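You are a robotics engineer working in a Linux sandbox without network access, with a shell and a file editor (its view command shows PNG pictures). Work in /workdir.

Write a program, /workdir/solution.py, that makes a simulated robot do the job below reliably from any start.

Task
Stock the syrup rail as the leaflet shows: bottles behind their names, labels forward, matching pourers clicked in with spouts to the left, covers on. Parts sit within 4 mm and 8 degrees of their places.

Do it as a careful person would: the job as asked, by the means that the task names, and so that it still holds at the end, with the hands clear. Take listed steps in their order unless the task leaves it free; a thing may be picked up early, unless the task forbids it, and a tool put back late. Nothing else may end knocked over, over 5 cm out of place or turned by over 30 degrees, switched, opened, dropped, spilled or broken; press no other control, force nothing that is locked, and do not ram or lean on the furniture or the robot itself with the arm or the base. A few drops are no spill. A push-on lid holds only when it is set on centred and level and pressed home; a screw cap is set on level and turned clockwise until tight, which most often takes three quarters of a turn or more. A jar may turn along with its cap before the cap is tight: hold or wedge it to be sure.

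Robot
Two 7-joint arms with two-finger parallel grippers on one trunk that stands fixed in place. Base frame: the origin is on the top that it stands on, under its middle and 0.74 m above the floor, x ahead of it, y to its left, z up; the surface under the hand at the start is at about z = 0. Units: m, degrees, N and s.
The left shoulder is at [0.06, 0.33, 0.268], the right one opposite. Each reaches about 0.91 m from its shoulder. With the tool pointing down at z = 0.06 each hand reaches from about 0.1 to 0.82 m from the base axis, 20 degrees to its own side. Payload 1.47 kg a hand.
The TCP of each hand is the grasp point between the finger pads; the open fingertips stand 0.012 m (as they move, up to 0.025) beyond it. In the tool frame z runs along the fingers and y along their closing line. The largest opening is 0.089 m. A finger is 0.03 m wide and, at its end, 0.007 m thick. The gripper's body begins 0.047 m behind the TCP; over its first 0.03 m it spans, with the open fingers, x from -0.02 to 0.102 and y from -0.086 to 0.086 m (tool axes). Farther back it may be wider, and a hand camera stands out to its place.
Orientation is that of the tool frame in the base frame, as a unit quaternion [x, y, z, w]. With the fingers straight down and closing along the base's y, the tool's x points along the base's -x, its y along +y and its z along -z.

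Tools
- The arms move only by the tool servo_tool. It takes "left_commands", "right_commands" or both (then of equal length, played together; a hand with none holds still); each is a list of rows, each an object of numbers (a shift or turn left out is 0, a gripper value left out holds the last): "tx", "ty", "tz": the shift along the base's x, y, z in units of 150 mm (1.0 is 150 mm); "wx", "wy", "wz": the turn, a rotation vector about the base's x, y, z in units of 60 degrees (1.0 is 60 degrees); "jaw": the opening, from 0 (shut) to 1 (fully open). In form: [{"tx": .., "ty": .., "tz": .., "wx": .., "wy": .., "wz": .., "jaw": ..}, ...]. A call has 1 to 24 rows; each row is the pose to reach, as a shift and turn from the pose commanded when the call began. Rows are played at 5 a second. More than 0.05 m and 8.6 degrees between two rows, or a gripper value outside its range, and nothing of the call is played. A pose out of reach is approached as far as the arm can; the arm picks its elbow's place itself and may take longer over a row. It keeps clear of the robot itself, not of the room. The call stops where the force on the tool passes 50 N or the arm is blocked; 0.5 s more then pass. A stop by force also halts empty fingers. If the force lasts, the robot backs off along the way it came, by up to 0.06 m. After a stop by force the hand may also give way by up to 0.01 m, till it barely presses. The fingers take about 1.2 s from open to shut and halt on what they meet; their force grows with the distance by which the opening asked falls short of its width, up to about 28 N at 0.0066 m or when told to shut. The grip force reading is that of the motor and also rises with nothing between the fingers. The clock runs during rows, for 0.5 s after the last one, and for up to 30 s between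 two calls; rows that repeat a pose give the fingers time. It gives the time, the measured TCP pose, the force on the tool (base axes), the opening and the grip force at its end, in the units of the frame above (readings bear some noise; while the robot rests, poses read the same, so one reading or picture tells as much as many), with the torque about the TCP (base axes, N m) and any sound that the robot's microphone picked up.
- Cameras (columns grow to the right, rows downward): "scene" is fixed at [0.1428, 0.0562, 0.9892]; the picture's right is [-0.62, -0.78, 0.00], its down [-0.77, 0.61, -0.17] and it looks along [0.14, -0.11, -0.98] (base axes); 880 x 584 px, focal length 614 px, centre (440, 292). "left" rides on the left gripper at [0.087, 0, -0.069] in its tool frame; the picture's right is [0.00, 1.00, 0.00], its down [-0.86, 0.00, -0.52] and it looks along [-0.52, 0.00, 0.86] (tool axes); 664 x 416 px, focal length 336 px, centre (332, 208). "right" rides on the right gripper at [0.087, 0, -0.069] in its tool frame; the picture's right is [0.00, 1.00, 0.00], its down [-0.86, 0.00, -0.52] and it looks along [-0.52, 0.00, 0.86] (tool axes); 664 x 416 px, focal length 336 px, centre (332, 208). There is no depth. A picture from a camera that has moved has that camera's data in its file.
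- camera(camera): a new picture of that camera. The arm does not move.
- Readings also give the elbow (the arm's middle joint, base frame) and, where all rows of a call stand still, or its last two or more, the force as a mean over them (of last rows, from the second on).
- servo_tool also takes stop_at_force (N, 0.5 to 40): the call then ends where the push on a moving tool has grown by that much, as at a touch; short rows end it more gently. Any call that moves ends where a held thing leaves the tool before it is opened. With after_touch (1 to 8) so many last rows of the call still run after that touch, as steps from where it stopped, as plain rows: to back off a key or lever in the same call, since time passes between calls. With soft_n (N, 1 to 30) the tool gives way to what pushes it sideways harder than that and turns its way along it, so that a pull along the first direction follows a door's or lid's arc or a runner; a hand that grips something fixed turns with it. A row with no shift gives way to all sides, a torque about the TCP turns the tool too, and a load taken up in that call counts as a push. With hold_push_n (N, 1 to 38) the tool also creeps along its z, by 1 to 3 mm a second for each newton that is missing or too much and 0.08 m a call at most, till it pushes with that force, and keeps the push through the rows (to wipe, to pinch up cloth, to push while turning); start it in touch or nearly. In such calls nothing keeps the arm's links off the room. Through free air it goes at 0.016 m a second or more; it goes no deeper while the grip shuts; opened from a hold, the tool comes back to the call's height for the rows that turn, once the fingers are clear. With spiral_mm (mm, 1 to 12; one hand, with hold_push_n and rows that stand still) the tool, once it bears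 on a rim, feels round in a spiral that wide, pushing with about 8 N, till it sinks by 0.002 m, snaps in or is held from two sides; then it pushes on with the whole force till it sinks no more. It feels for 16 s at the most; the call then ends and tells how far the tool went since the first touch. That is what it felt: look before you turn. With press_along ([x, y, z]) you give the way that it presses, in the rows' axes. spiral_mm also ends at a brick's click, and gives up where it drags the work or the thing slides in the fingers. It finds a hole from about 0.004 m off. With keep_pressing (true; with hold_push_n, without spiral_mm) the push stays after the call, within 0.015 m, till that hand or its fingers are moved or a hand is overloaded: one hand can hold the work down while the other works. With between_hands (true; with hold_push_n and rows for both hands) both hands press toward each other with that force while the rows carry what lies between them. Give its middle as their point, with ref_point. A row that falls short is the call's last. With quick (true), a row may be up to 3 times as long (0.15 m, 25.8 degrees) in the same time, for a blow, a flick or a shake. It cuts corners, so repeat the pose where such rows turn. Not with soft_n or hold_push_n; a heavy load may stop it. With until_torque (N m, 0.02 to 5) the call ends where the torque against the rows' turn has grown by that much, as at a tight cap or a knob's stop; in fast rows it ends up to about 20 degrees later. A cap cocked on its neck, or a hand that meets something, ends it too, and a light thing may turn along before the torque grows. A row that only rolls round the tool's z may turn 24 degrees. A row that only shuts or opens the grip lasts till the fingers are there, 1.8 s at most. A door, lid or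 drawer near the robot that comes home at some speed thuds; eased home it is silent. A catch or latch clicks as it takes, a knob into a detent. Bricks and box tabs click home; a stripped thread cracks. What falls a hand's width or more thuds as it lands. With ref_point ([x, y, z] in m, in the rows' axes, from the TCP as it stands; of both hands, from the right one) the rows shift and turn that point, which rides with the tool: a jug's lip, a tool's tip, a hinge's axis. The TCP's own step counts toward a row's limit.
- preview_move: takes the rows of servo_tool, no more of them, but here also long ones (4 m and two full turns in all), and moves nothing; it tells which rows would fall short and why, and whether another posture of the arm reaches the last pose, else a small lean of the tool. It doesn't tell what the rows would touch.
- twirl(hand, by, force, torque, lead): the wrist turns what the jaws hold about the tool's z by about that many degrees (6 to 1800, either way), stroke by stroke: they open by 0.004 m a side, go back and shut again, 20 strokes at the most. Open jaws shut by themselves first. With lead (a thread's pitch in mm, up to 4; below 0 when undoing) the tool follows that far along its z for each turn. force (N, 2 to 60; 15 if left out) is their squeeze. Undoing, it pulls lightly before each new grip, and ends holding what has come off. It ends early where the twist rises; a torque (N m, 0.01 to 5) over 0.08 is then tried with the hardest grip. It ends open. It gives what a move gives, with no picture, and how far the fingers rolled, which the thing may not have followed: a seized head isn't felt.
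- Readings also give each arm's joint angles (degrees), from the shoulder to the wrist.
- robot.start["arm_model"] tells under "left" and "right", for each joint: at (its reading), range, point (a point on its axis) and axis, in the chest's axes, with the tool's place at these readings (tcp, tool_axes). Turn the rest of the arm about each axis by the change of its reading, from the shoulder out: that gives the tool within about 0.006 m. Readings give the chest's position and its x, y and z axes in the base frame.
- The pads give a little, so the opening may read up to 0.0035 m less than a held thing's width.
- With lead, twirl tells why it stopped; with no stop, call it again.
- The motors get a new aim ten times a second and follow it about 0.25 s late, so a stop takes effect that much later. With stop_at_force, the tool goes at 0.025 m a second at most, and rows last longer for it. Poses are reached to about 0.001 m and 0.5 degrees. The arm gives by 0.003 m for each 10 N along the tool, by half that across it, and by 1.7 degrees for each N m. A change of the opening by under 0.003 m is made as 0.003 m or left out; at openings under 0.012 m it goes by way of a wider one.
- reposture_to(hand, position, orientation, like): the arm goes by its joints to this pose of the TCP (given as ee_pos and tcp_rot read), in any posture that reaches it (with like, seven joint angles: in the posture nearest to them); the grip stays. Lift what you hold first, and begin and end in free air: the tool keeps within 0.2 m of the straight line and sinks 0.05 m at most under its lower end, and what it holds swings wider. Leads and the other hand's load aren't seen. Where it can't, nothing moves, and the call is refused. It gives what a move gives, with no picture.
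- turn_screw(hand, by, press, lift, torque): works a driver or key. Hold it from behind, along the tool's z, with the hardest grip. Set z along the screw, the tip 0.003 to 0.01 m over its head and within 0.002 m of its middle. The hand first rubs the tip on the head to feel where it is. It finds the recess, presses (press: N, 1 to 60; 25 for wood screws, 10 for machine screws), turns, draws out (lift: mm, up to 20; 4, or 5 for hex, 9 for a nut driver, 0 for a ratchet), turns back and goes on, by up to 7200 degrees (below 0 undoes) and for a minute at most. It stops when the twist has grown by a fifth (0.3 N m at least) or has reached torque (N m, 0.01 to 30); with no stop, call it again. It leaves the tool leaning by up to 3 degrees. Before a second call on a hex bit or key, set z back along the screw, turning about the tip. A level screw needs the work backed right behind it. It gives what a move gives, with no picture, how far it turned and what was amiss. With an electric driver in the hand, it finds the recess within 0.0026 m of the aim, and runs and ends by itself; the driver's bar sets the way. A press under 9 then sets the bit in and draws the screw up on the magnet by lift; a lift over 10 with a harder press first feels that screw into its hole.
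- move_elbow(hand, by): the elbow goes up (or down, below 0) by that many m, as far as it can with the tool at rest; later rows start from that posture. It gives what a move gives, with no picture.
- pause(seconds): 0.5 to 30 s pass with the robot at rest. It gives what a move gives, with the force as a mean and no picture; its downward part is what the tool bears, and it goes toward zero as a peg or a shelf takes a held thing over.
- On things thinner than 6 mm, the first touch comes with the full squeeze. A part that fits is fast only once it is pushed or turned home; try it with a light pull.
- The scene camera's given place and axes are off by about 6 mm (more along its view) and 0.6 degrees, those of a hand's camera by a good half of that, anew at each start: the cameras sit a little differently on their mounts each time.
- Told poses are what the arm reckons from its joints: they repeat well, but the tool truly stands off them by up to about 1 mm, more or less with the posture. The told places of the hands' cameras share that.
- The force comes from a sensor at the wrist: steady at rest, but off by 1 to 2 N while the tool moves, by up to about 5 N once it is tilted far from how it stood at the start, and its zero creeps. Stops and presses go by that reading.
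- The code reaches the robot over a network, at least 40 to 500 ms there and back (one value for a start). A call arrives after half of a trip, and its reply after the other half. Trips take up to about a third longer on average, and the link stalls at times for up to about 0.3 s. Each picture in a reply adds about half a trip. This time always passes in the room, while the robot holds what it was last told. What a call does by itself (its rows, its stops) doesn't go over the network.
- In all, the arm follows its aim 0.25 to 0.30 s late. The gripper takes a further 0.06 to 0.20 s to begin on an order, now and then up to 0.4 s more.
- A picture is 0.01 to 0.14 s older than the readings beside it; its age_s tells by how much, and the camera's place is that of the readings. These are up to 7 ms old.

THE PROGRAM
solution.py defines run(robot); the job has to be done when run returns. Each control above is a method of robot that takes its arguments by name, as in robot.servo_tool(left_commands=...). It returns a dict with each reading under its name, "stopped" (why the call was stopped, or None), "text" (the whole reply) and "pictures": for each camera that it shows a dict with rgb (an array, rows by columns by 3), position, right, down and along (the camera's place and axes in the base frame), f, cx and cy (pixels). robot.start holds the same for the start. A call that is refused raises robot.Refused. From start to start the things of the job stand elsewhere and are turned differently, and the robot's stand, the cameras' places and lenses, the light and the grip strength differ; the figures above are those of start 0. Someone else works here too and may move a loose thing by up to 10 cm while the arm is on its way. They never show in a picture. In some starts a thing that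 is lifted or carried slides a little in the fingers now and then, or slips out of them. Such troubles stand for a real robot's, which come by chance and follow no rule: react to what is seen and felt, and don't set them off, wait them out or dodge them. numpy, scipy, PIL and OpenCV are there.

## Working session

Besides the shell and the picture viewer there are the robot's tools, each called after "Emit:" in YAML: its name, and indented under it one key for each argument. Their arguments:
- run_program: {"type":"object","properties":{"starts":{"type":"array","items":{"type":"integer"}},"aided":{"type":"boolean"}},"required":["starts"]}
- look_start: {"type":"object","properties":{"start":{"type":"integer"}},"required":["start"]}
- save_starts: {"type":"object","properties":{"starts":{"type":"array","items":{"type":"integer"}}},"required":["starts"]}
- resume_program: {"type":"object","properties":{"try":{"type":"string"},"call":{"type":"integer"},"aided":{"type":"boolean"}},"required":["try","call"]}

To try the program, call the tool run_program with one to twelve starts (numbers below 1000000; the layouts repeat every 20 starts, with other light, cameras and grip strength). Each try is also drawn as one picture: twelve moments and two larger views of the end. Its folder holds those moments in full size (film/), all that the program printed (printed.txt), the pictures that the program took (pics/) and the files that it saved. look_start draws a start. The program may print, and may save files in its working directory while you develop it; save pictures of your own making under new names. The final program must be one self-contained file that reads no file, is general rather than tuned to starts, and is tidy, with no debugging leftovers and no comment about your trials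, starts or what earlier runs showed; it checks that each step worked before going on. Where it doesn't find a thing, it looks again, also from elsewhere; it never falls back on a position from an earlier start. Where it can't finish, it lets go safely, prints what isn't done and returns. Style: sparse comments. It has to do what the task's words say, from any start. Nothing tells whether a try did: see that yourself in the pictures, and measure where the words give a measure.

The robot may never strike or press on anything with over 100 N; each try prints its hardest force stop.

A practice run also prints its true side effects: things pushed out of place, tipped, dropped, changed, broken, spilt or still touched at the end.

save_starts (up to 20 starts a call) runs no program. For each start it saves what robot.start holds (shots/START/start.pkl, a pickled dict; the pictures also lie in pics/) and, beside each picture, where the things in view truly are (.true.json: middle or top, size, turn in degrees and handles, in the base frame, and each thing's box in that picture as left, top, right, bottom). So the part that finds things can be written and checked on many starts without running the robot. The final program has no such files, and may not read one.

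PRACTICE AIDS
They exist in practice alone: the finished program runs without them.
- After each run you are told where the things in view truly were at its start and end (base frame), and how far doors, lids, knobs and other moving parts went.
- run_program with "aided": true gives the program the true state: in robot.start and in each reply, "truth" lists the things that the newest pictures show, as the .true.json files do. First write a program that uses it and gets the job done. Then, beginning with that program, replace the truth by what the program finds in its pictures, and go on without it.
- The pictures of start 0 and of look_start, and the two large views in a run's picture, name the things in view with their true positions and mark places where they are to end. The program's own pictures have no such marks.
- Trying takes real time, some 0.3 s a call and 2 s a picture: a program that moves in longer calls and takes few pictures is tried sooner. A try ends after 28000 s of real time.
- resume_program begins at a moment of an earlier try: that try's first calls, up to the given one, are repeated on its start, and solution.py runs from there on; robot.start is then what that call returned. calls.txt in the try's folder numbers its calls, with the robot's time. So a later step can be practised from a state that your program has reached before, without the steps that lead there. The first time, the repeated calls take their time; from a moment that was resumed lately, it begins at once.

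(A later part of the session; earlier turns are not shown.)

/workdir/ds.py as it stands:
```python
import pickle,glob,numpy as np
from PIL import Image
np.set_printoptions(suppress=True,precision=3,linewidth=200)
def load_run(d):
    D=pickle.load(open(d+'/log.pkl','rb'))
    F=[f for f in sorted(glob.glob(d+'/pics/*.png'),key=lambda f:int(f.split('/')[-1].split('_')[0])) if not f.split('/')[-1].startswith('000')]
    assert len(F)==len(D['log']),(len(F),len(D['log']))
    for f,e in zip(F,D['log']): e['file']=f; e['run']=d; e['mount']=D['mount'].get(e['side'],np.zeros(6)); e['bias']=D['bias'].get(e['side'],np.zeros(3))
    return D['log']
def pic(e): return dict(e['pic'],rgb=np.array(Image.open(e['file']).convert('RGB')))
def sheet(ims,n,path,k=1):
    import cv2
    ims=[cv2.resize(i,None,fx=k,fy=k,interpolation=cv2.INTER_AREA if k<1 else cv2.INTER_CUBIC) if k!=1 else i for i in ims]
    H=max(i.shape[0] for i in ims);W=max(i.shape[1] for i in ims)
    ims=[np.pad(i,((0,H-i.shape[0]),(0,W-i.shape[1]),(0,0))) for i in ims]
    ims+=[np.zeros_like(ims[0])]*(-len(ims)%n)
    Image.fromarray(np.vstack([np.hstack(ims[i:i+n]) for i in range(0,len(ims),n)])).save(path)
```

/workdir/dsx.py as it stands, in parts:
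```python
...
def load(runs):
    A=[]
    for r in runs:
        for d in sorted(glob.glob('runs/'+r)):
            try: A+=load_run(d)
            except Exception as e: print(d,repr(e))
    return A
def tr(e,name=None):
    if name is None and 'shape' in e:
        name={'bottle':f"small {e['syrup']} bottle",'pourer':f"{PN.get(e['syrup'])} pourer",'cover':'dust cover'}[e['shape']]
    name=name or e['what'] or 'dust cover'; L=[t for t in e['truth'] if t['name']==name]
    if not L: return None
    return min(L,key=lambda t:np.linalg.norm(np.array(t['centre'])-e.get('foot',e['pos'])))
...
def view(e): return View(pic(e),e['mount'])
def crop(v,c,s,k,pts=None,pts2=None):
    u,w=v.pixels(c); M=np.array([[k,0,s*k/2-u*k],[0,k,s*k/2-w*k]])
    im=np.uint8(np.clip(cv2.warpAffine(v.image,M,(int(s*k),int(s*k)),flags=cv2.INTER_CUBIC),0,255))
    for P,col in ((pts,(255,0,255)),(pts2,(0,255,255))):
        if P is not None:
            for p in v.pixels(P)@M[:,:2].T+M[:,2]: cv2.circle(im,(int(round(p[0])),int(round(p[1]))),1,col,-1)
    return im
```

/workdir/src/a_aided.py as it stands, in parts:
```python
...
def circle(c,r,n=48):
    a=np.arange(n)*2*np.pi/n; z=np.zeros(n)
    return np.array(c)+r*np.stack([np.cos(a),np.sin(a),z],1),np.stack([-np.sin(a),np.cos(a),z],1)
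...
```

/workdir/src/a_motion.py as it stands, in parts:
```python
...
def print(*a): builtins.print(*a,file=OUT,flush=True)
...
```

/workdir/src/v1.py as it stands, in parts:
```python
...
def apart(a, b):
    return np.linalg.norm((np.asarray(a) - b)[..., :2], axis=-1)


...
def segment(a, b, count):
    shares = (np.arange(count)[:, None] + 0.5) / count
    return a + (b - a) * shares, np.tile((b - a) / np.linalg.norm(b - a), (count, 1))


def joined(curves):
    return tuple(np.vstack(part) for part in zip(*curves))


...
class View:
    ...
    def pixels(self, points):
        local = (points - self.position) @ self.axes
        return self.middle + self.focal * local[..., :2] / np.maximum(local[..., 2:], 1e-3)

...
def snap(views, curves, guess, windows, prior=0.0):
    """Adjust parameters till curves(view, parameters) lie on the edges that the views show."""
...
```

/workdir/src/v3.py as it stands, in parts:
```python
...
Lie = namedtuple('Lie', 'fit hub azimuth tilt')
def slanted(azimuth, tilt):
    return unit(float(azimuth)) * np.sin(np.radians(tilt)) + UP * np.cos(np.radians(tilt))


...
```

```bash
cd /workdir && cat src/v1.py src/v2.py
```

```text
"""Stock the syrup rail: bottles, then pourers, then covers, all with the left hand.

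Lengths are in metres, angles in degrees. A thing's place is the middle of its foot.
"""
from collections import namedtuple
from contextlib import suppress
from itertools import chain, product

import cv2
import numpy as np
from scipy.optimize import least_squares, linear_sum_assignment
from scipy.spatial.transform import Rotation

UP = np.array([0.0, 0.0, 1.0])
BOARD_TOP = 0.012
RAIL_TOP, RAIL_LENGTH, RAIL_WIDTH = 0.062, 0.2922, 0.0679
HOLE_RADIUS, HOLE_PITCH = 0.0259, 0.070

# Hue, hue tolerance and least saturation of each syrup and its pourer, in the leaflet's order.
SYRUPS = {'honey': (38, 16, 0.54), 'grenadine': (-2, 18, 0.36),
          'mint': (138, 35, 0.26), 'violet': (262, 30, 0.26)}

# rims: (radius, height, angles from and to, either side of the camera); walls: (radius, from, to);
# tint: (radius, height) of rings that show the syrup's colour; bulk: (radius, top) for clearance;
# rest, entry, seat: the foot's height when loose, when it first meets its place, and when home;
# pinch, width: where it is gripped; least_fit: how well its outline must fit in a search.
Shape = namedtuple('Shape', 'name rims walls tint bulk rest entry seat pinch width least_fit')
BOTTLE = Shape('bottle',
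               rims=[(0.0139, 0.1363, 0, 180), (0.0093, 0.1356, 0, 180), (0.025, 0.003, 0, 75)],
               walls=[(0.025, 0.008, 0.055)],
               tint=[(0.019, 0.088), (0.019, 0.078), (0.008, 0.05)],
               bulk=[(0.025, 0.1), (0.014, 0.136)],
               rest=BOARD_TOP, entry=RAIL_TOP, seat=0.020, pinch=0.127, width=0.0267, least_fit=0.4)
POURER = Shape('pourer',
               rims=[(0.0174, 0.0188, 0, 75), (0.0174, 0.0208, 75, 120), (0.0132, 0.0299, 0, 150)],
               walls=[],
               tint=[(0.015, 0.0205), (0.009, 0.03)],
               bulk=[(0.018, 0.03), (0.0125, 0.07)],
               rest=0.016, entry=0.156, seat=0.138, pinch=0.0355, width=0.0267, least_fit=0.58)
COVER = Shape('cover',
              rims=[(0.0149, 0.0517, 0, 180), (0.0151, 0.0003, 0, 90)],
              walls=[(0.015, 0.005, 0.04)],
              tint=[],
              bulk=[(0.0175, 0.054)],
              rest=BOARD_TOP, entry=0.208, seat=0.159, pinch=0.039, width=0.0325, least_fit=0.58)
SQUEEZED_COVER = COVER._replace(walls=[], rims=[(0.0169, 0.0003, 0, 30), (0.0165, 0.0003, 30, 60),
                                                (0.0156, 0.0003, 60, 90), (0.0142, 0.0517, 60, 150)])
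SEATED_COVER = COVER._replace(rims=[(0.0159, 0.0517, 30, 90), (0.015, 0.0517, 90, 180)], walls=[(0.0155, 0.015, 0.05)])


def wrap(angle):
    return (angle + 180.0) % 360.0 - 180.0


def unit(angle):
    angle = np.radians(angle)
    return np.stack([np.cos(angle), np.sin(angle), np.zeros_like(angle)], axis=-1)


def bearing(vector):
    return float(np.degrees(np.arctan2(vector[1], vector[0])))


def apart(a, b):
    return np.linalg.norm((np.asarray(a) - b)[..., :2], axis=-1)


def ramp(value, low, high):
    return np.clip((value - low) / (high - low), 0.0, 1.0)


def arc(centre, radius, angles):
    return centre + radius * unit(angles), unit(angles + 90)


def segment(a, b, count):
    shares = (np.arange(count)[:, None] + 0.5) / count
    return a + (b - a) * shares, np.tile((b - a) / np.linalg.norm(b - a), (count, 1))


def joined(curves):
    return tuple(np.vstack(part) for part in zip(*curves))


def grid(centre, reach, step, yreach=None):
    xs, ys = (np.arange(-round(r / step), round(r / step) + 1) * step for r in (reach, yreach or reach))
    return centre + np.stack(np.meshgrid(xs, ys, [0.0], indexing='ij'), axis=-1).reshape(-1, 3)


class View:
    """A picture with its camera, whose told place is corrected by a mount error."""

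    def __init__(self, picture, mount):
        u, _, v = np.linalg.svd(np.column_stack([picture['right'], picture['down'], picture['along']]))
        self.told = np.array(picture['position'], float), u @ v
        self.focal = picture['f']
        self.middle = np.array([picture['cx'], picture['cy']]) - 0.5
        self.remount(mount)

        self.image = cv2.GaussianBlur(picture['rgb'].astype(np.float32), (0, 0), 0.8)
        self.size = np.array(self.image.shape[1::-1])
        gx, gy = (cv2.Sobel(self.image, cv2.CV_32F, *order, scale=0.25) for order in ((1, 0), (0, 1)))
        xx, yy, xy = (cv2.GaussianBlur(g.sum(axis=2), (0, 0), 0.7) for g in (gx * gx, gy * gy, gx * gy))
        self.grain = max(1.5, float(np.sqrt(np.percentile(xx + yy, 25))))
        self.sharp = np.dstack([xx - yy, 2 * xy]) / (xx + yy + (2.5 * self.grain) ** 2)[..., None]
        self.soft = cv2.GaussianBlur(self.sharp, (0, 0), 1.2)

        hue, saturation, value = cv2.split(cv2.cvtColor(self.image / 255, cv2.COLOR_RGB2HSV))
        self.tints = {syrup: (ramp(-abs(wrap(hue - middle)), -spread - 6, -spread + 6) * ramp(value, 0.06, 0.14)
                              * ramp(saturation, least - 0.07, least + 0.07)).astype(np.float32)
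                      for syrup, (middle, spread, least) in SYRUPS.items()}

    def remount(self, mount):
        position, axes = self.told
        self.position = position + axes @ mount[:3]
        self.axes = axes @ Rotation.from_rotvec(mount[3:]).as_matrix()

    def pixels(self, points):
        local = (points - self.position) @ self.axes
        return self.middle + self.focal * local[..., :2] / np.maximum(local[..., 2:], 1e-3)

    def shows(self, points, border=4):
        pixels = self.pixels(points)
        return np.all((pixels > border) & (pixels < self.size - 1 - border), axis=-1)

    def sample(self, layer, pixels):
        flat = pixels.reshape(-1, 2).astype(np.float32)
        padded = np.pad(flat, ((0, -len(flat) % 1024), (0, 0))).reshape(-1, 1024, 2)
        values = cv2.remap(layer, padded, None, cv2.INTER_LINEAR)
        return values.reshape(-1, *layer.shape[2:])[:len(flat)].reshape(pixels.shape[:-1] + layer.shape[2:])

    def frame(self, points, tangents):
        """Pixels of curve points, and the curve's normals there."""
        pixels = self.pixels(points)
        along = self.pixels(points + 1e-4 * tangents) - pixels
        return pixels, along[..., ::-1] * [-1, 1] / (np.linalg.norm(along, axis=-1, keepdims=True) + 1e-12)

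    def agreement(self, points, tangents, soft=False):
        """1 where an edge runs along the curve, -1 where one crosses it, 0 where there is none."""
        pixels, normals = self.frame(points, tangents)
        field = self.sample(self.soft if soft else self.sharp, pixels)
        x, y = normals[..., 0], normals[..., 1]
        return field[..., 0] * (x * x - y * y) + field[..., 1] * 2 * x * y

    def edges(self, points, tangents, window):
        """The strongest edge within so many pixels across each curve point, its normal and weight."""
        pixels, normals = self.frame(points, tangents)
        offsets = np.arange(-window - 1, window + 1.01, 0.5)
        across = pixels[:, None] + normals[:, None] * offsets[:, None]
        along = (normals[:, ::-1] * [1, -1])[:, None]
        profile = sum(self.sample(self.image, across + k * along) for k in range(-2, 3)) / 5
        slope = 2 * np.linalg.norm(profile[:, 2:] - profile[:, :-2], axis=2)
        best = np.argmax(slope[:, 1:-1], axis=1) + 1
        before, peak, after = (slope[np.arange(len(best)), best + k] for k in (-1, 0, 1))
        shift = offsets[best + 1] + 0.25 * (before - after) / np.minimum(before - 2 * peak + after, -1e-6)
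        clear = (peak >= np.maximum(before, after)) & self.shows(points, window + 4)
        weight = clear * ramp(peak, self.grain, 4 * self.grain)
        return pixels + normals * np.where(clear, shift, 0)[:, None], normals, weight


def snap(views, curves, guess, windows, prior=0.0):
    """Adjust parameters till curves(view, parameters) lie on the edges that the views show."""
    value = guess = np.array(guess, float)
    for window in windows:
        found = [view.edges(*curves(view, value), window) for view in views]

        def misses(trial):
            parts = [prior * (trial - guess)]
            for view, (pixels, normals, weight) in zip(views, found):
                points = curves(view, trial)[0]
                parts.append(((view.pixels(points) - pixels) * normals).sum(axis=1) * weight)
            return np.concatenate(parts)

        value = least_squares(misses, value, loss='cauchy', f_scale=window / 4, x_scale=1e-3, max_nfev=20).x
    return value


def outline(shape, view, feet, spacing=7.5):
    """Points and tangents of the edges that a shape shows to a view, for one foot or many."""
    feet = feet[..., None, :]
    toward = view.position - feet
    facing = np.degrees(np.arctan2(toward[..., 1], toward[..., 0]))
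    points, tangents = [], []
    for side in (-1, 1):
        for radius, height, start, end in shape.rims:
            angles = facing + side * np.arange(start + spacing / 2, end, spacing)
            points.append(feet + height * UP + radius * unit(angles))
            tangents.append(unit(angles + 90))
        for radius, low, high in shape.walls:
            grazing = np.degrees(np.arccos(radius / np.maximum(apart(view.position, feet), radius)))
            heights = np.linspace(low, high, int(90 / spacing))[:, None]
            points.append(feet + radius * unit(facing + side * grazing) + heights * UP)
            tangents.append(np.broadcast_to(UP, points[-1].shape))
    return np.concatenate(points, axis=-2), np.concatenate(tangents, axis=-2)


def likeness(views, shape, feet, rough=False):
    """How well the shape's outline fits at each foot: 1 at best, about 0 by chance."""
    return np.mean([view.agreement(*outline(shape, view, feet, 22.5 if rough else 7.5), soft=rough).mean(axis=-1)
                    for view in views], axis=0)


def tinted(view, rings, feet, syrup):
    """The share of a syrup's colour on rings (radius, height) round each foot."""
    points = np.vstack([height * UP + radius * unit(np.arange(0.0, 360, 45)) for radius, height in rings])
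    return view.sample(view.tints[syrup], view.pixels(feet[..., None, :] + points)).mean(axis=-1)


def peaks(places, scores, count, spacing):
    found, scores = [], scores.copy()
    while len(found) < count and scores.max() > 0:
        found.append(places[np.argmax(scores)])
        scores[apart(places, found[-1]) < spacing] = 0
    return found


def locate(views, shape, near, reach, depths=(0.0,), free_height=True):
    """The shape's foot within reach of a guess, and how well it fits there."""
    feet = np.vstack([grid(near + depth * UP, reach, 0.0014) for depth in depths])
    rough = likeness(views, shape, feet, rough=True)
    feet = np.vstack([grid(foot, 0.0012, 0.0006) for foot in feet[np.argsort(-rough)[:8]]])
    foot = feet[np.argmax(likeness(views, shape, feet))]
    foot = snap(views, lambda view, at: outline(shape, view, at), foot, (2.5, 1.5),
                prior=np.array([1, 1, 300 if free_height else 3e4]))
    return foot, float(likeness(views, shape, foot))


def locate_held(view, shape, pads, heading):
    """The foot of a thing in the fingers, which may have slid down them, and how well it fits."""
    model = SQUEEZED_COVER if shape is COVER else shape
    fits = {slide: locate([view], model, pads - (shape.pinch + slide) * UP, 0.003, free_height=False)
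            for slide in np.arange(0, 0.021, 0.004)}
    slide = max(fits, key=lambda slide: fits[slide][1] - 4 * slide)
    foot, fit = fits[slide]
    # One view leaves the depth vague, so go along the ray to where the thing is under the pads.
    ray = foot + 0.7 * shape.pinch * UP - view.position
    off = (foot - pads) @ unit(heading)
    return foot - ray * min((off - np.clip(off, 0, 0.001)) / (ray @ unit(heading)), -slide / ray[2]), fit


def search(view, shape, middle, syrup=None):
    """The likeliest places of a loose thing round a middle, as (fit, foot), the best first."""
    feet = grid(np.r_[middle[:2], shape.rest], 0.3, 0.003, 0.45)
    feet = feet[view.shows(feet + shape.bulk[0][1] * UP, 8)]
    if not len(feet):
        return []
    if syrup is None:
        scores = np.concatenate([likeness([view], shape, part, rough=True)
                                 for part in np.array_split(feet, len(feet) // 4000 + 1)])
        guesses, reach = peaks(feet, scores, 8, 0.022), 0.003
    else:
        halo = [(shape.bulk[0][0] + 0.012, shape.tint[0][1])]
        scores = tinted(view, shape.tint, feet, syrup) - 0.6 * tinted(view, halo, feet, syrup) - 0.3
        guesses, reach = peaks(feet, scores, 5, 0.022), 0.014
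    found = []
    for guess in guesses:
        foot, fit = locate([view], shape, guess, reach, free_height=False)
        if syrup is None or tinted(view, shape.tint, foot, syrup) > 0.35:
            found.append((fit, foot))
    found.sort(key=lambda entry: -entry[0])
    return [entry for i, entry in enumerate(found) if all(apart(entry[1], f[1]) > 0.025 for f in found[:i])]


class Rail:
    """The rail's top: its middle, and the bearing from its front toward its back."""

    def __init__(self, x, y, turn):
        self.middle, self.turn = np.array([x, y, RAIL_TOP]), turn
        self.back, self.left = unit(turn), unit(turn + 90)

    def at(self, back, left):
        return self.middle + back * self.back + left * self.left

    def hole(self, slot):
        """The top of a hole; slots count from the left."""
        return self.at(0, (1.5 - slot) * HOLE_PITCH)

    def ground(self, points):
        """The height of the board, or of the table beside it, under points."""
        local = (points - self.at(-0.045, 0)) @ np.column_stack([self.back, self.left])
        return BOARD_TOP * np.all(abs(local) < [0.166, 0.296], axis=-1)

    def curves(self, slots=range(4), spacing=7.5):
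        corners = [self.at(a * RAIL_WIDTH / 2, b * RAIL_LENGTH / 2)
                   for a, b in ((-1, -1), (1, -1), (1, 1), (-1, 1), (-1, -1))]
        sides = [segment(a, b, int(apart(a, b) * 1300 / spacing)) for a, b in zip(corners, corners[1:])]
        return joined(sides + [arc(self.hole(slot), HOLE_RADIUS, np.arange(0, 360, spacing)) for slot in slots])

    def fit(self, view, slots=range(4)):
        points, tangents = self.curves(slots)
        return float(view.agreement(points, tangents).sum() / max(view.shows(points).sum(), 40))

    def names(self, view):
        """The slot of each syrup by the colours of the name plates, or None if they are not clear."""
        plate = (np.linspace(-0.018, 0.018, 9)[:, None, None] * self.left
                 + np.linspace(-0.018, -0.008, 4)[:, None] * UP - RAIL_WIDTH / 2 * self.back)
        shares = np.array([[view.sample(view.tints[syrup], view.pixels(self.hole(slot) + plate)).mean()
                            for slot in range(4)] for syrup in SYRUPS])
        rows, slots = linear_sum_assignment(shares, maximize=True)
        return dict(zip(SYRUPS, slots)) if np.sort(shares[rows, slots])[1] > 0.3 else None


def find_rail(view, slots=range(4)):
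    """The likeliest rail in a view, and how well it fits."""
    step = 0.002
    xs, ys = np.arange(0.05, 0.7, step), np.arange(-0.55, 0.45, step)
    plane = np.stack(np.meshgrid(xs, ys, [RAIL_TOP], indexing='ij'), axis=-1)[:, :, 0]
    straight, slanted = (view.agreement(plane, unit(angle), soft=True).astype(np.float32) for angle in (0.0, 45.0))
    best = (-np.inf,)
    for turn in np.arange(-40, 40.1, 2):
        points, tangents = Rail(0, 0, turn).curves(slots)
        rows, columns = (np.round(points[:, :2] / step).astype(int) + 80).T
        doubled = 2 * np.arctan2(tangents[:, 1], tangents[:, 0])
        scores = 0
        for layer, weights in ((straight, np.cos(doubled)), (slanted, np.sin(doubled))):
            kernel = np.zeros((161, 161), np.float32)
            np.add.at(kernel, (rows, columns), weights)
            scores = scores + cv2.filter2D(layer, -1, kernel, borderType=cv2.BORDER_CONSTANT)
        i, j = np.unravel_index(np.argmax(scores), scores.shape)
        best = max(best, (scores[i, j], xs[i], ys[j], turn))
    rail = refit_rail([view], Rail(*best[1:]), slots, (5, 3, 2))
    return rail, rail.fit(view, slots)


def refit_rail(views, rail, slots, windows):
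    def placed(value):
        return Rail(value[0], value[1], np.degrees(value[2]))

    guess = [*rail.middle[:2], np.radians(rail.turn)]
    return placed(snap(views, lambda view, value: placed(value).curves(slots), guess, windows, prior=1.0))


def calibrate(views, rail):
    """The camera's mount error and the rail's place, from views of the empty rail."""
    def curves(view, value):
        view.remount(value[:6])
        return Rail(value[6], value[7], np.degrees(value[8])).curves()

    guess = [0] * 6 + [*rail.middle[:2], np.radians(rail.turn)]
    value = snap(views, curves, guess, (14, 10, 6, 4, 2, 2), prior=10.0)
    for view in views:
        view.remount(value[:6])
    return value[:6], Rail(value[6], value[7], np.degrees(value[8]))


def spout_outline(view, foot, angles):
    """Edges of a pourer's bent tube, its tip and its vent pin, for one spout bearing or many."""
    out = unit(np.asarray(angles, float))[..., None, :]
    bend, tip = foot + 0.0515 * UP, foot + 0.0683 * UP + 0.0094 * out
    along = (tip - bend) / np.linalg.norm(tip - bend, axis=-1, keepdims=True)
    shares = np.linspace(0.2, 0.95, 12)[:, None]
    spine = bend + (tip - bend) * shares
    across = np.cross(along, view.position - spine)
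    across *= (0.003 - 0.0007 * shares) / np.linalg.norm(across, axis=-1, keepdims=True)
    ring = np.arange(0.0, 360, 30)
    curves = [(spine + across, along), (spine - across, along),
              arc(tip, 0.0022, ring), arc(foot + 0.0376 * UP - 0.0079 * out, 0.0012, ring)]
    return tuple(np.concatenate([np.broadcast_to(curve[k], spine.shape) for curve in curves], axis=-2) for k in (0, 1))


def spout_bearing(views, foot, around=0.0, reach=180.0):
    """Where a pourer's spout points, and how well that fits."""
    angles = around + np.arange(-reach, reach, 2.0)
    scores = np.mean([view.agreement(*spout_outline(view, foot, angles)).mean(axis=-1) for view in views], axis=0)

    def curves(view, value):
        return joined([outline(POURER, view, value[:3], 15), spout_outline(view, value[:3], value[3] * 6000)])

    guess = [*foot, angles[np.argmax(scores)] / 6000]
    value = snap(views, curves, guess, (2, 1.5, 1.5), prior=np.array([500, 500, 3000, 1]))
    return float(wrap(value[3] * 6000)), float(scores.max())


def label_bearing(views, foot):
    """Where a bottle's label faces, and how many of its two ends were seen.

    The label is a pale field in a strongly coloured frame.
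    """
    step, half = 0.5, 59.0
    angles = np.arange(0, 360, step)
    heights = np.r_[0.0512, np.linspace(0.0565, 0.0715, 9), 0.0772]
    points = foot + 0.0252 * unit(angles) + heights[:, None, None] * UP

    def rolled(values, by):
        return np.roll(values, -round(by / step), axis=-1)

    def contrast(a, b):
        return (a - b) / (a + b + 10)

    field, ends, slopes = np.zeros(len(angles)), np.zeros((2, len(angles))), np.zeros(len(angles))
    for view in views:
        facing = abs(wrap(angles - bearing(view.position - foot)))
        weight = ramp(-facing, -62, -42) * view.shows(points).all(axis=0)
        pale = view.sample(view.image, view.pixels(points)).min(axis=-1)
        inner = np.percentile(pale[1:-1], 75, axis=0)
        framed = ramp(contrast(inner, np.maximum(pale[0], pale[-1])), 0.08, 0.22)
        field += weight * (framed - 0.4)
        band = pale[1:-1].mean(axis=0)
        for k, side in enumerate((-1, 1)):
            inside, border = rolled(band, -side * 3), rolled(band, side * 2.5)
            ending = rolled(framed, -side * 6) * (1 - rolled(framed, side * 6))
            ends[k] += rolled(weight * ending * ramp(contrast(inside, border), 0.05, 0.25), side * half)
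            slopes += rolled(weight * contrast(rolled(band, -side), rolled(band, side)), side * half)
    covered = sum(rolled(field, by) for by in np.arange(-half, half, step)) * step
    best = np.argmax(covered + 15 * ends.sum(axis=0))
    near = (best + np.arange(-10, 11)) % len(angles)
    seen = int((ends[:, near].max(axis=1) > 0.4).sum())
    if seen:
        return float(wrap(angles[near[np.argmax(slopes[near])]])), seen
    likely = np.exp((covered - covered.max()) / 4)
    return bearing(likely @ unit(angles)), 0
```

```bash
cd /workdir && cat dsx.py; cat t.py; cat fl.py; ls runs | sed 's/_start.*//' | sort | uniq -c | tail -15; python3 fl.py '031*' | cut -c1-170 | head -150
```

```text
from ds import *
import cv2,time,os
for n in ('v1','v2','v3','m1'): exec(open(f'src/{n}.py').read())
SH=dict(bottle=BOTTLE,pourer=POURER,cover=COVER)
PN=dict(honey='yellow',grenadine='red',mint='green',violet='purple')
OLD=['008_start3','008_start8','009_start1','009_start2','011_start28','011_start43','011_start9','011_start20','011_start11','011_start25']
def load(runs):
    A=[]
    for r in runs:
        for d in sorted(glob.glob('runs/'+r)):
            try: A+=load_run(d)
            except Exception as e: print(d,repr(e))
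    return A
def tr(e,name=None):
    if name is None and 'shape' in e:
        name={'bottle':f"small {e['syrup']} bottle",'pourer':f"{PN.get(e['syrup'])} pourer",'cover':'dust cover'}[e['shape']]
    name=name or e['what'] or 'dust cover'; L=[t for t in e['truth'] if t['name']==name]
    if not L: return None
    return min(L,key=lambda t:np.linalg.norm(np.array(t['centre'])-e.get('foot',e['pos'])))
def foot(e,t):
    return np.array([*t['centre'][:2],t['foot_top_z'][0]])+e['bias']
def view(e): return View(pic(e),e['mount'])
def crop(v,c,s,k,pts=None,pts2=None):
    u,w=v.pixels(c); M=np.array([[k,0,s*k/2-u*k],[0,k,s*k/2-w*k]])
    im=np.uint8(np.clip(cv2.warpAffine(v.image,M,(int(s*k),int(s*k)),flags=cv2.INTER_CUBIC),0,255))
    for P,col in ((pts,(255,0,255)),(pts2,(0,255,255))):
        if P is not None:
            for p in v.pixels(P)@M[:,:2].T+M[:,2]: cv2.circle(im,(int(round(p[0])),int(round(p[1]))),1,col,-1)
    return im
from dsx import *
A=load(['031_start246','031_start247','031_start249','031_start241'])
E=[e for e in A if e['tag']=='lie' and e['shape']=='cover' and e['lie'][0]>.45]
ims=[]
for e in E[:8]+E[30:36]:
    l=Lie(*e['lie']); v=view(e); v.image=pic(e)['rgb'].astype(np.float32)*1.6
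    ims.append(crop(v,l.hub,130,2.6,None,np.array([l.hub+.035*slanted(l.azimuth,91)])))
U=[e for e in A if e['tag']=='observe' and e['shape']=='cover']
for e in [e for e in U if tr(e)['tilt']>170][:30:5][:4]+[e for e in U if tr(e)['tilt']<5][4:30:14][:2]:
    v=view(e); v.image=pic(e)['rgb'].astype(np.float32)*1.6; ims.append(crop(v,e['foot']+.03*UP,130,2.6))
sheet(ims,5,'v/a.png')
import sys,re,glob
for d in sorted(sum([glob.glob('runs/'+a) for a in sys.argv[1:]],[])):
    o=[];cur=''
    for l in open(d+'/log.txt'):
        if l.startswith('=='):
            c=l.split()[1][0]+l.split()[2][0]
            if c!=cur and c[0]!='b': o.append('\n   '+c)
            cur=c
        if cur[:1]=='b': continue
        m=re.match(r'\s+lie #\d+ c(\d+) fit (\S+) \[(.*?)\] az (\S+) tilt (\S+)(?: true (\d+) err \[(.*?)\])?',l)
        if m:
            e=max(abs(float(x)) for x in m[7].split()) if m[7] else -1
            o.append(f"L{m[2]}:{float(m[5]):.0f}/{m[6]}"+(f'e{e:.0f}@{m[1]}' if e>3 or e<0 else ''))
        m=re.match(r'\s+right \[(.*?)\] \[(.*?)\] (\S+) (\d) (\d)',l)
        if m:
            a,b=[[float(x) for x in m[k].split()] for k in (1,2)]; o.append(f'R({a[4]:.0f}>{b[4]:.0f}'+(f' o{m[3]}' if float(m[3])>.053 else '')+('^' if m[5]=='5' else '')+')')
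        if 'SETBACK' in l: o.append('['+('OUT' if 'left the tool' in l else l[8:l.find('width')].strip()[:60])+']')
        if 'FAILED' in l or 'Error' in l: o.append(l.strip())
    print(d[5:],' '.join(o))
      6 017
     12 018
     10 019
      1 020
      1 021
     12 022
      1 023
      1 024
      1 025
      6 026
     12 027
      2 028
      4 029
      1 030
      6 031
031_start241 
   ph L0.68:116/116 R(-10>-10 o0.068) L0.51:116/116 R(-30>26) L0.71:60/60 R(-30>30) 
   pg L0.70:116/116 R(30>-26) L0.70:60/61 R(-30>30) 
   pm L0.47:98/104 R(25>63) L0.67:60/60 R(-30>30) 
   pv L0.49:116/116 R(-30>26) L0.67:60/61 R(-30>30) 
   ch 
   cg 
   cm 
   cv L0.48:91/91 R(-30>61^) [the hand has no room or reach] [the hand has no room or reach] [the hand has no room or reach] [the hand has no room or reach] [the hand has
031_start246 
   ph 
   pg L0.72:116/116 R(-10>46) L0.69:60/61 R(-30>30) 
   pm L0.56:116/116 R(-30>26) L0.66:60/61 R(-30>30) [OUT] L0.49:60/60 R(-15>-15) L0.68:60/60 R(-15>45) 
   pv L0.74:116/114 R(-10>-10) L0.54:98/99 R(-15>23) L0.73:60/60 R(-30>30) [OUT] 
   ch 
   cg 
   cm [OUT] 
   cv L0.63:91/91 R(-15>-15 o0.063^) L0.54:91/91 R(0>0) L0.54:91/91 R(65>-26^) [OUT] L0.46:91/91 R(0>0 o0.058) L0.54:91/91 R(0>0^) [OUT] L0.68:91/91 R(-30>61^) L0.63:91/9
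031_start247 
   ph L0.68:60/60 R(0>0^) L0.70:60/60 R(-15>45) 
   pg L0.71:116/116 R(-20>36) L0.70:60/60 R(-30>30) 
   pm L0.63:60/60 R(-5>-5^) L0.71:60/60 R(-15>45) 
   pv L0.62:116/116 R(-10>-10 o0.068^) L0.48:116/116 R(-30>26) L0.71:60/61e3@677 R(-30>30) [OUT] L0.72:116/116 R(-15>41) L0.71:60/61e3@729 R(-30>30) 
   ch 
   cg 
   cm 
   cv L0.32:91/0e148@929 L0.37:91/0e192@935 L0.55:91/91e4@945 R(-5>-5 o0.058) L0.58:91/91 R(0>0^) L0.51:91/91e4@994 R(65>-26^) [OUT] L0.57:91/91 R(25>25 o0.058) L0.52:91/
031_start248 
   ph L0.65:116/116 R(-10>-10 o0.068) L0.45:116/116 R(-30>26) L0.68:60/60 R(-30>30) 
   pg 
   pm L0.57:116/115 R(25>25 o0.068^) L0.41:116/116 R(-20>36) L0.67:60/60 R(-30>30) 
   pv L0.62:116/116 R(25>25 o0.068^) L0.59:116/116 R(-25>31) L0.68:60/60 R(-30>30) 
   ch 
   cg 
   cm 
   cv [the cover was not found standing] [the cover was not found standing] L0.37:91/0e187@940 [the cover was not found standing] L0.34:91/0e187@1015 [the cover was not f
031_start249 
   ph L0.61:116/116 R(0>0) L0.51:116/116 R(-15>41) L0.73:60/61 R(-30>30) 
   pg L0.54:116/116 R(-20>36) L0.65:60/60 R(-30>30) 
   pm L0.66:116/116 R(-10>-10^) L0.48:116/116 R(-15>41) L0.69:60/61 R(-30>30) [the pourer is not where it was expected] L0.52:116/116 R(-10>46) L0.66:60/60 R(-30>30) [the
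   pv L0.71:116/116 R(5>61^) L0.72:60/60 R(-15>45) 
   ch 
   cg 
   cm 
   cv [the fingers met something on the way down] [the cover is not between the fingers] [the cover is not between the fingers] [the cover is not between the fingers] [th
031_start250 
   ph L0.53:60/60 R(-10>50) 
   pg L0.56:60/60 R(-30>30^) 
   pm L0.66:116/116 R(0>0^) [OUT] [the pourer was not found standing] [the pourer was not found standing] [the pourer was not found standing] [the pourer was not found st
```

```bash
cd /workdir && cat > t.py <<'E'
from dsx import *
A=load(['028*','029*','030*','031*'])
E=[e for e in A if e['tag']=='lie' and e['shape']=='cover']
print(len(E))
P=[(a,b) for a,b in zip(E[::2],E[1::2]) if tr(b) and 85<tr(b)['tilt']<95 and apart(tr(b)['centre'],b['foot'])<.01]
print(len(P)); print(tr(P[0][1]))
B=load(['026*'])
print({e['tag'] for e in B})
C=[e for e in B if e['tag']=='close' and e.get('shape')=='cover']
print(len(C), C[0].keys())
import pickle; pickle.dump((P,C),open('covp.pkl','wb'))
ims=[]
for k,(a,b) in enumerate(P[:15]):
    l=Lie(*a['lie'])
    for e in (a,b):
        v=view(e); v.image=pic(e)['rgb'].astype(np.float32)*1.5
        im=crop(v,l.hub,150,1.7,None,np.array([l.hub+.037*slanted(l.azimuth,91)]))
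        cv2.putText(im,str(k),(3,15),0,.6,(255,255,0),2); ims.append(im)
sheet(ims,6,'v/a.png')
E
python3 t.py
```

```text
158
43
{'name': 'dust cover', 'centre': [0.282, -0.138, 0.029], 'size': [0.035, 0.035, 0.054], 'yaw': 84.0, 'tilt': 91, 'foot_top_z': [0.007, 0.051]}
{'', 'far', 'around', 'observe', 'held', 'survey', 'close', 'over'}
20 dict_keys(['tag', 'what', 'side', 'pic', 'truth', 'pos', 'pose', 'shape', 'syrup', 'foot', 'file', 'run', 'mount', 'bias'])
```

View /workdir/v/a.png

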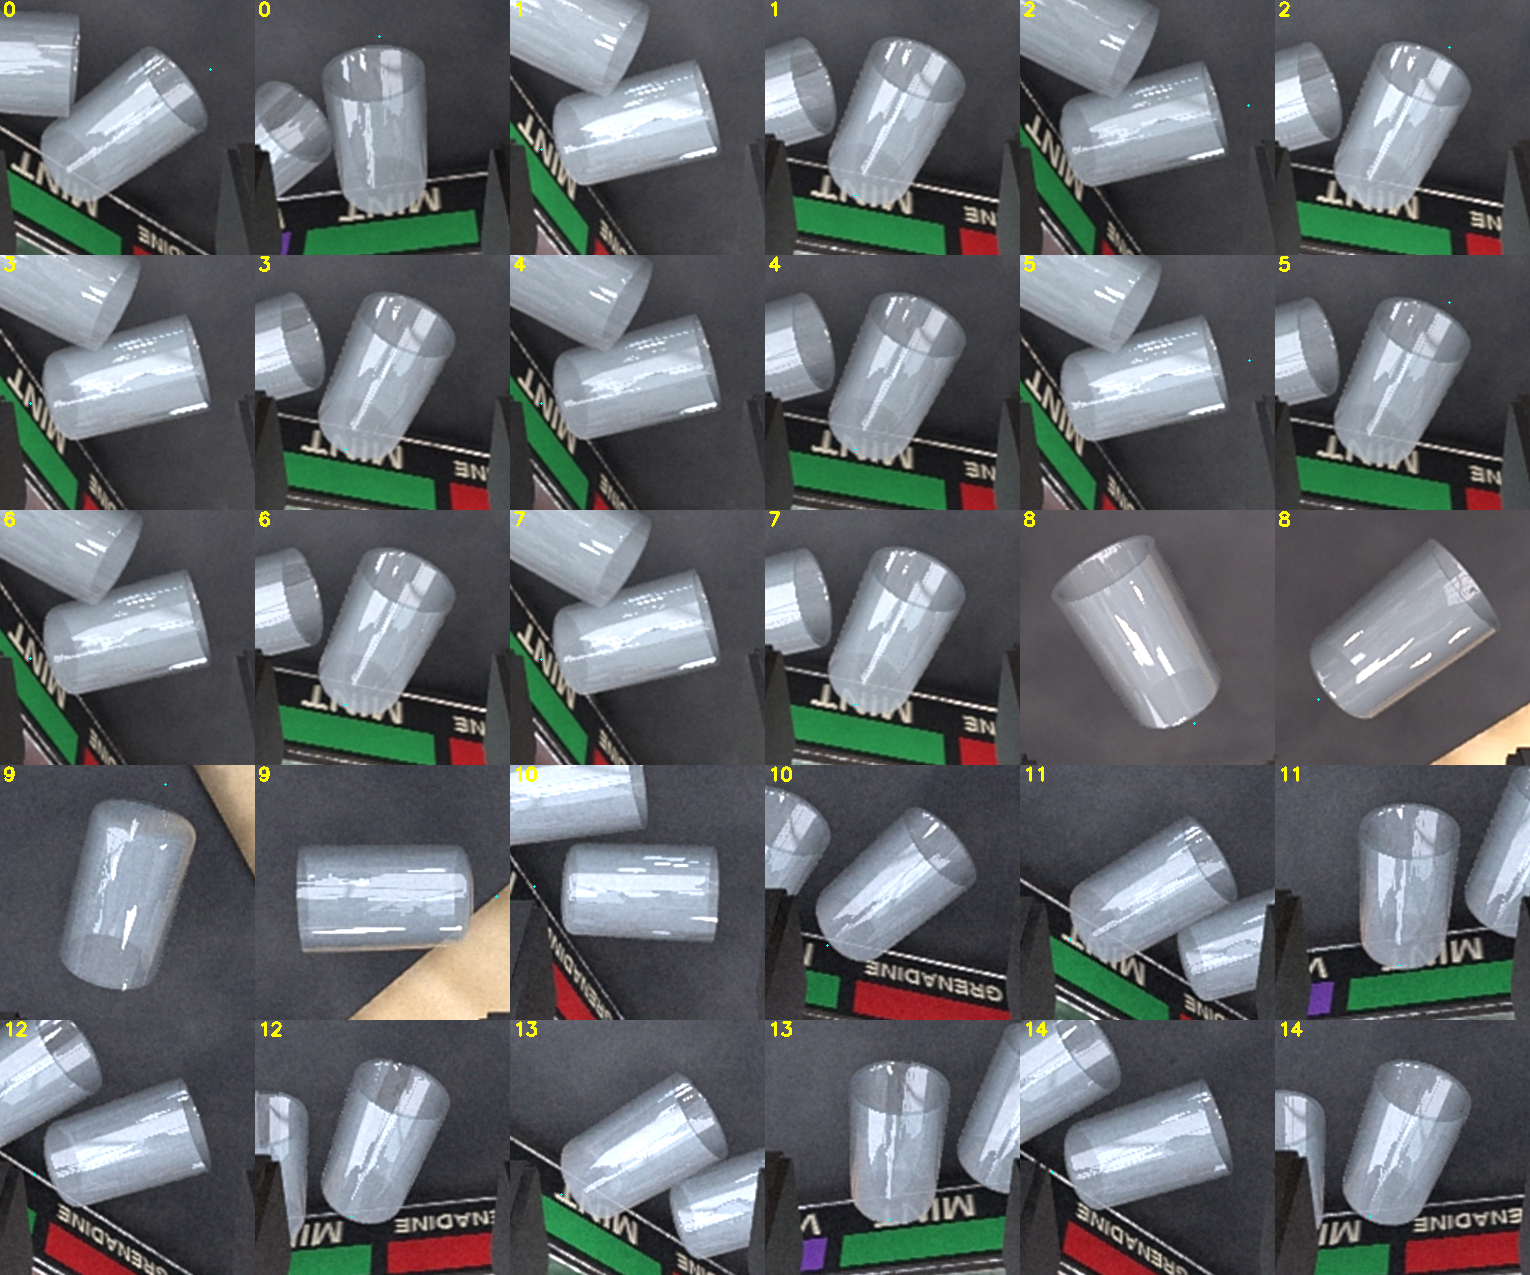

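```bash
cd /workdir && cat > t.py <<'E'
from dsx import *
import pickle
P,C=pickle.load(open('covp.pkl','rb'))
for name,rng in (('a',range(15,29)),('b',range(29,43))):
  ims=[]
  for k in rng:
    a,b=P[k]
    l=Lie(*a['lie'])
    for e in (a,b):
        v=view(e); v.image=pic(e)['rgb'].astype(np.float32)*1.5
        im=crop(v,l.hub,150,1.2)
        p=(v.pixels(l.hub+.037*slanted(l.azimuth,91))-v.pixels(l.hub))*1.2+90
        cv2.circle(im,(int(p[0]),int(p[1])),3,(0,255,255),-1)
        cv2.putText(im,str(k),(3,15),0,.6,(255,255,0),2); ims.append(im)
  sheet(ims,8,f'v/{name}.png')
a=cv2.imread('v/a.png');b=cv2.imread('v/b.png');cv2.imwrite('v/a.png',np.vstack([a,b]))
E
python3 t.py
```

```text
(no output)
```

View /workdir/v/a.png

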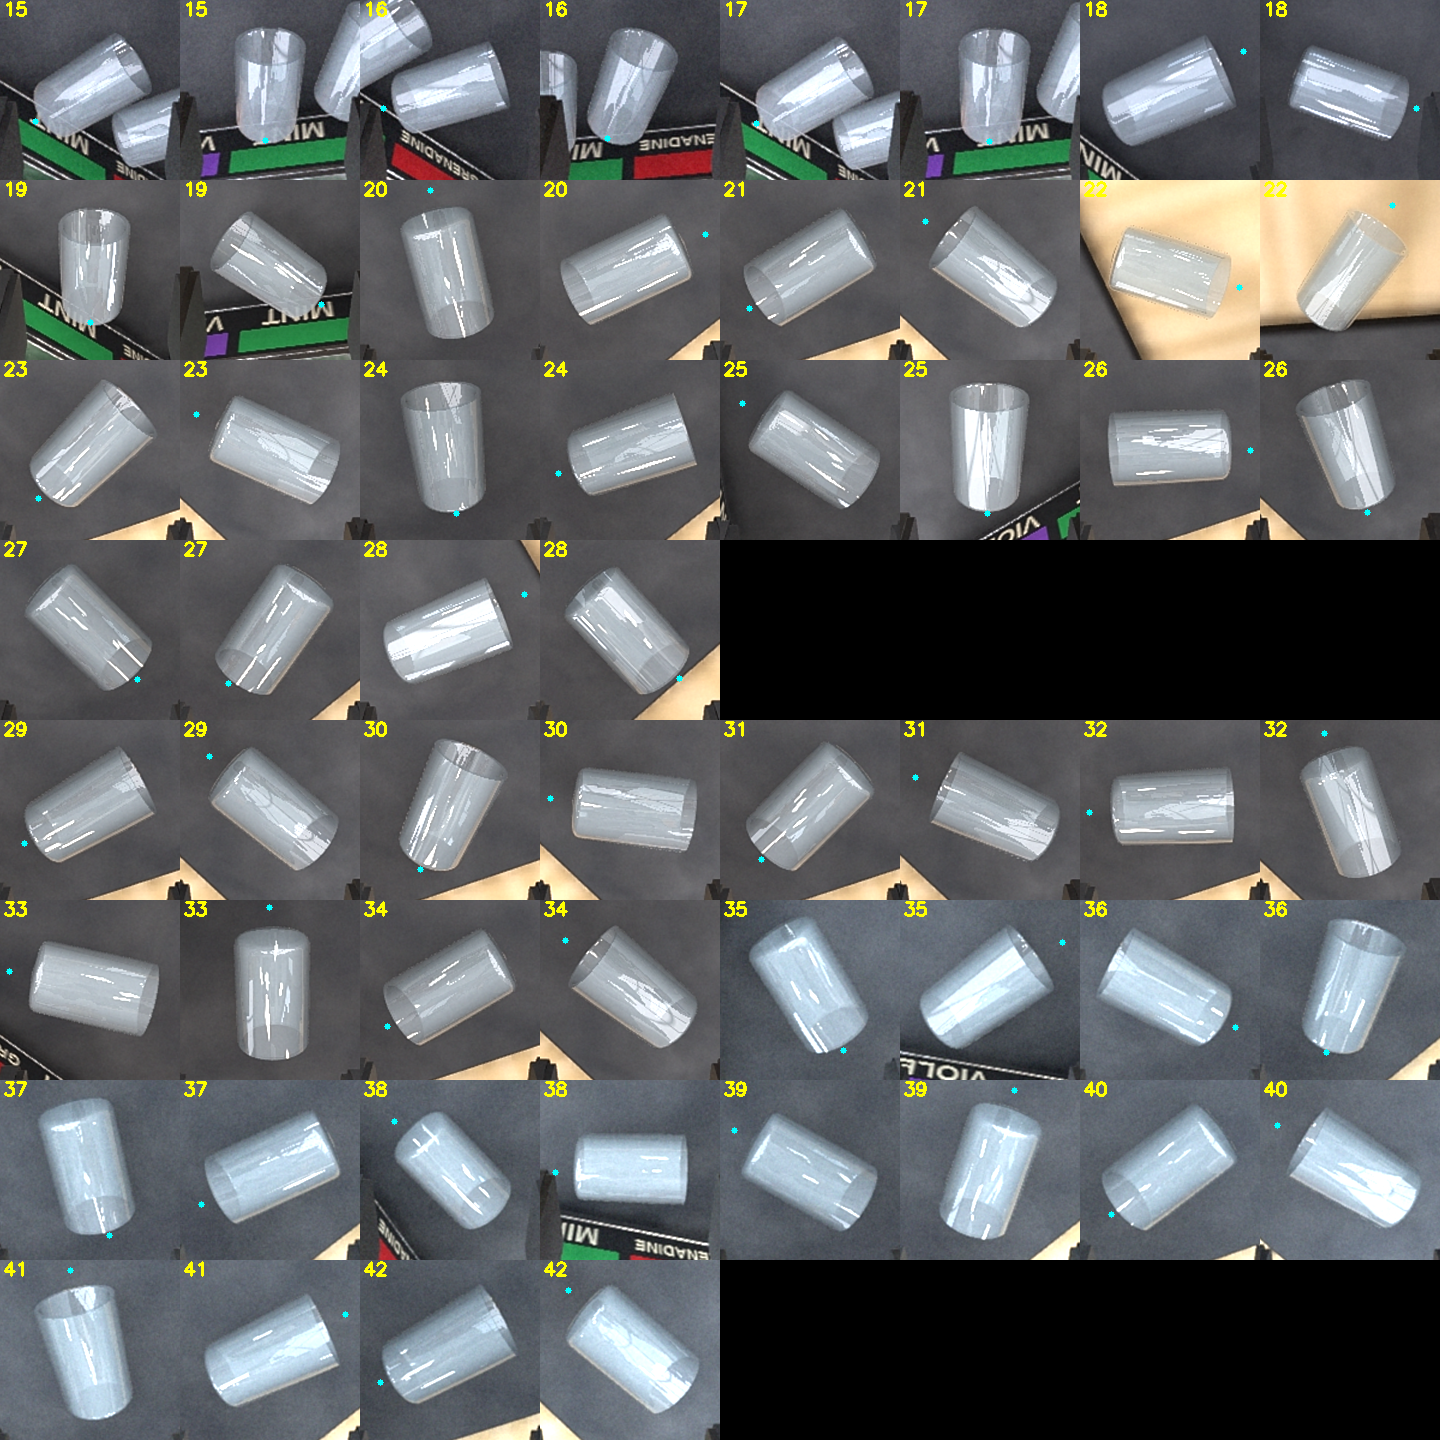

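```bash
cd /workdir && cat > t.py <<'E'
from dsx import *
import pickle
P,C=pickle.load(open('covp.pkl','rb'))
wrong={0,2,5,18,21,22,27,28,31,34,35,37,40,41}
keep=[0,1,8,9,10,11,12,18,19]+list(range(20,43))
D=[]
for k in keep:
    a,b=P[k]; l=Lie(*a['lie'])
    if k in wrong: l=l._replace(azimuth=l.azimuth+180)
    D.append(([view(a),view(b)],l,np.array(tr(b)['centre'])+b['bias']))
def parts(view,hub,axis,q):
    r0,r1,h1,r2=q
    sight=view.position-hub; across=np.cross(axis,sight); across/=np.linalg.norm(across); facing=np.cross(across,axis)
    ang=np.radians(np.arange(5,360,10))[:,None]
    def ring(r,h,a): return hub+(h-.027)*axis+r*(np.cos(a)*facing+np.sin(a)*across), np.cos(a)*across-np.sin(a)*facing
    d=sight@facing
    out=[ring(r0,0,ang)]
    for s in (-1,1):
        g=np.arccos(r0/d); dirn=np.cos(g)*facing+s*np.sin(g)*across
        out.append(segment(hub-.027*axis+r0*dirn,hub+(h1-.027)*axis+r1*dirn,24))
    return out
res=[]
for vs,l,c in D:
    def curves(view,x):
        return joined(parts(view,x[:3],slanted(x[3]*3000,x[4]*3000),(x[5],x[6],.048,0)))
    x=snap(vs,curves,[*l.hub,l.azimuth/3000,91/3000,.0165,.016],(5,4,3,2),prior=10.)
    res.append([*(x[:3]-c)*1e3,x[4]*3000,x[5]*1e3,x[6]*1e3]); print(np.round(res[-1],1))
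print(np.median(res,axis=0))
E
OMP_NUM_THREADS=1 python3 t.py
```

```text
[ 0.1 -0.4 -0.5 92.7 15.3 17.2]
[ 0.3 -1.4  0.1 90.1 17.2 16.5]
[ 0.4 -0.8  1.1 89.7 16.9 15.9]
[ 1.6 -2.6  4.7 87.3 15.2 15.9]
[ 0.3 -1.9  1.8 90.5 16.9 16.1]
[ 0.3 -2.   1.5 90.  16.9 16.3]
[ 0.1 -1.8  2.5 89.7 17.1 16.1]
[ 0.2 -0.8 -0.  90.8 16.2 15.9]
[-0.2 -0.4  1.5 90.2 17.1 16.4]
[-0.  -0.2  1.8 91.5 16.6 15.9]
[-4.9  3.  -8.7 91.8 18.  17. ]
[-0.2 -0.3  1.1 91.7 16.3 14.5]
[ 0.5  0.1  1.9 90.9 16.6 15.8]
[-0.1 -0.1  0.7 90.5 17.  15.8]
[ 0.5 -0.2  1.5 91.3 16.9 16. ]
[-0.2 -0.2  1.2 91.1 16.7 15.5]
[-0.3  0.3  0.9 91.9 16.7 15.7]
[-0.3 -0.7  1.6 91.6 16.4 14.3]
[-0.3  0.7  1.5 91.  16.7 16. ]
[ 0.3  0.8  2.3 90.6 16.5 16. ]
[-0.1 -0.2  1.7 91.3 16.9 15.6]
[ 0.   0.1  2.3 91.4 16.6 15.4]
[ 0.8 -0.   0.2 91.4 17.  16.1]
[-4.1  3.1 -7.  91.7 17.8 16.8]
[-1.1  1.7  1.8 87.6 15.3 16.3]
[-0.2  0.3  2.2 92.3 16.6 15.8]
[-0.2 -0.6  3.3 91.3 16.6 15.7]
[ 0.1 -0.   1.5 91.3 16.8 16. ]
[ 0.3  0.4  2.  92.2 16.7 15.6]
[-2.1  2.2 -1.5 91.6 17.1 15.9]
[ 0.4  0.7  2.8 90.9 16.7 15.6]
[-0.4 -0.1  3.  91.1 16.4 15.6]
[-0.003 -0.128  1.522 91.199 16.736 15.899]/workdir/t.py:19: RuntimeWarning: invalid value encountered in arccos
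  g=np.arccos(r0/d); dirn=np.cos(g)*facing+s*np.sin(g)*across
```

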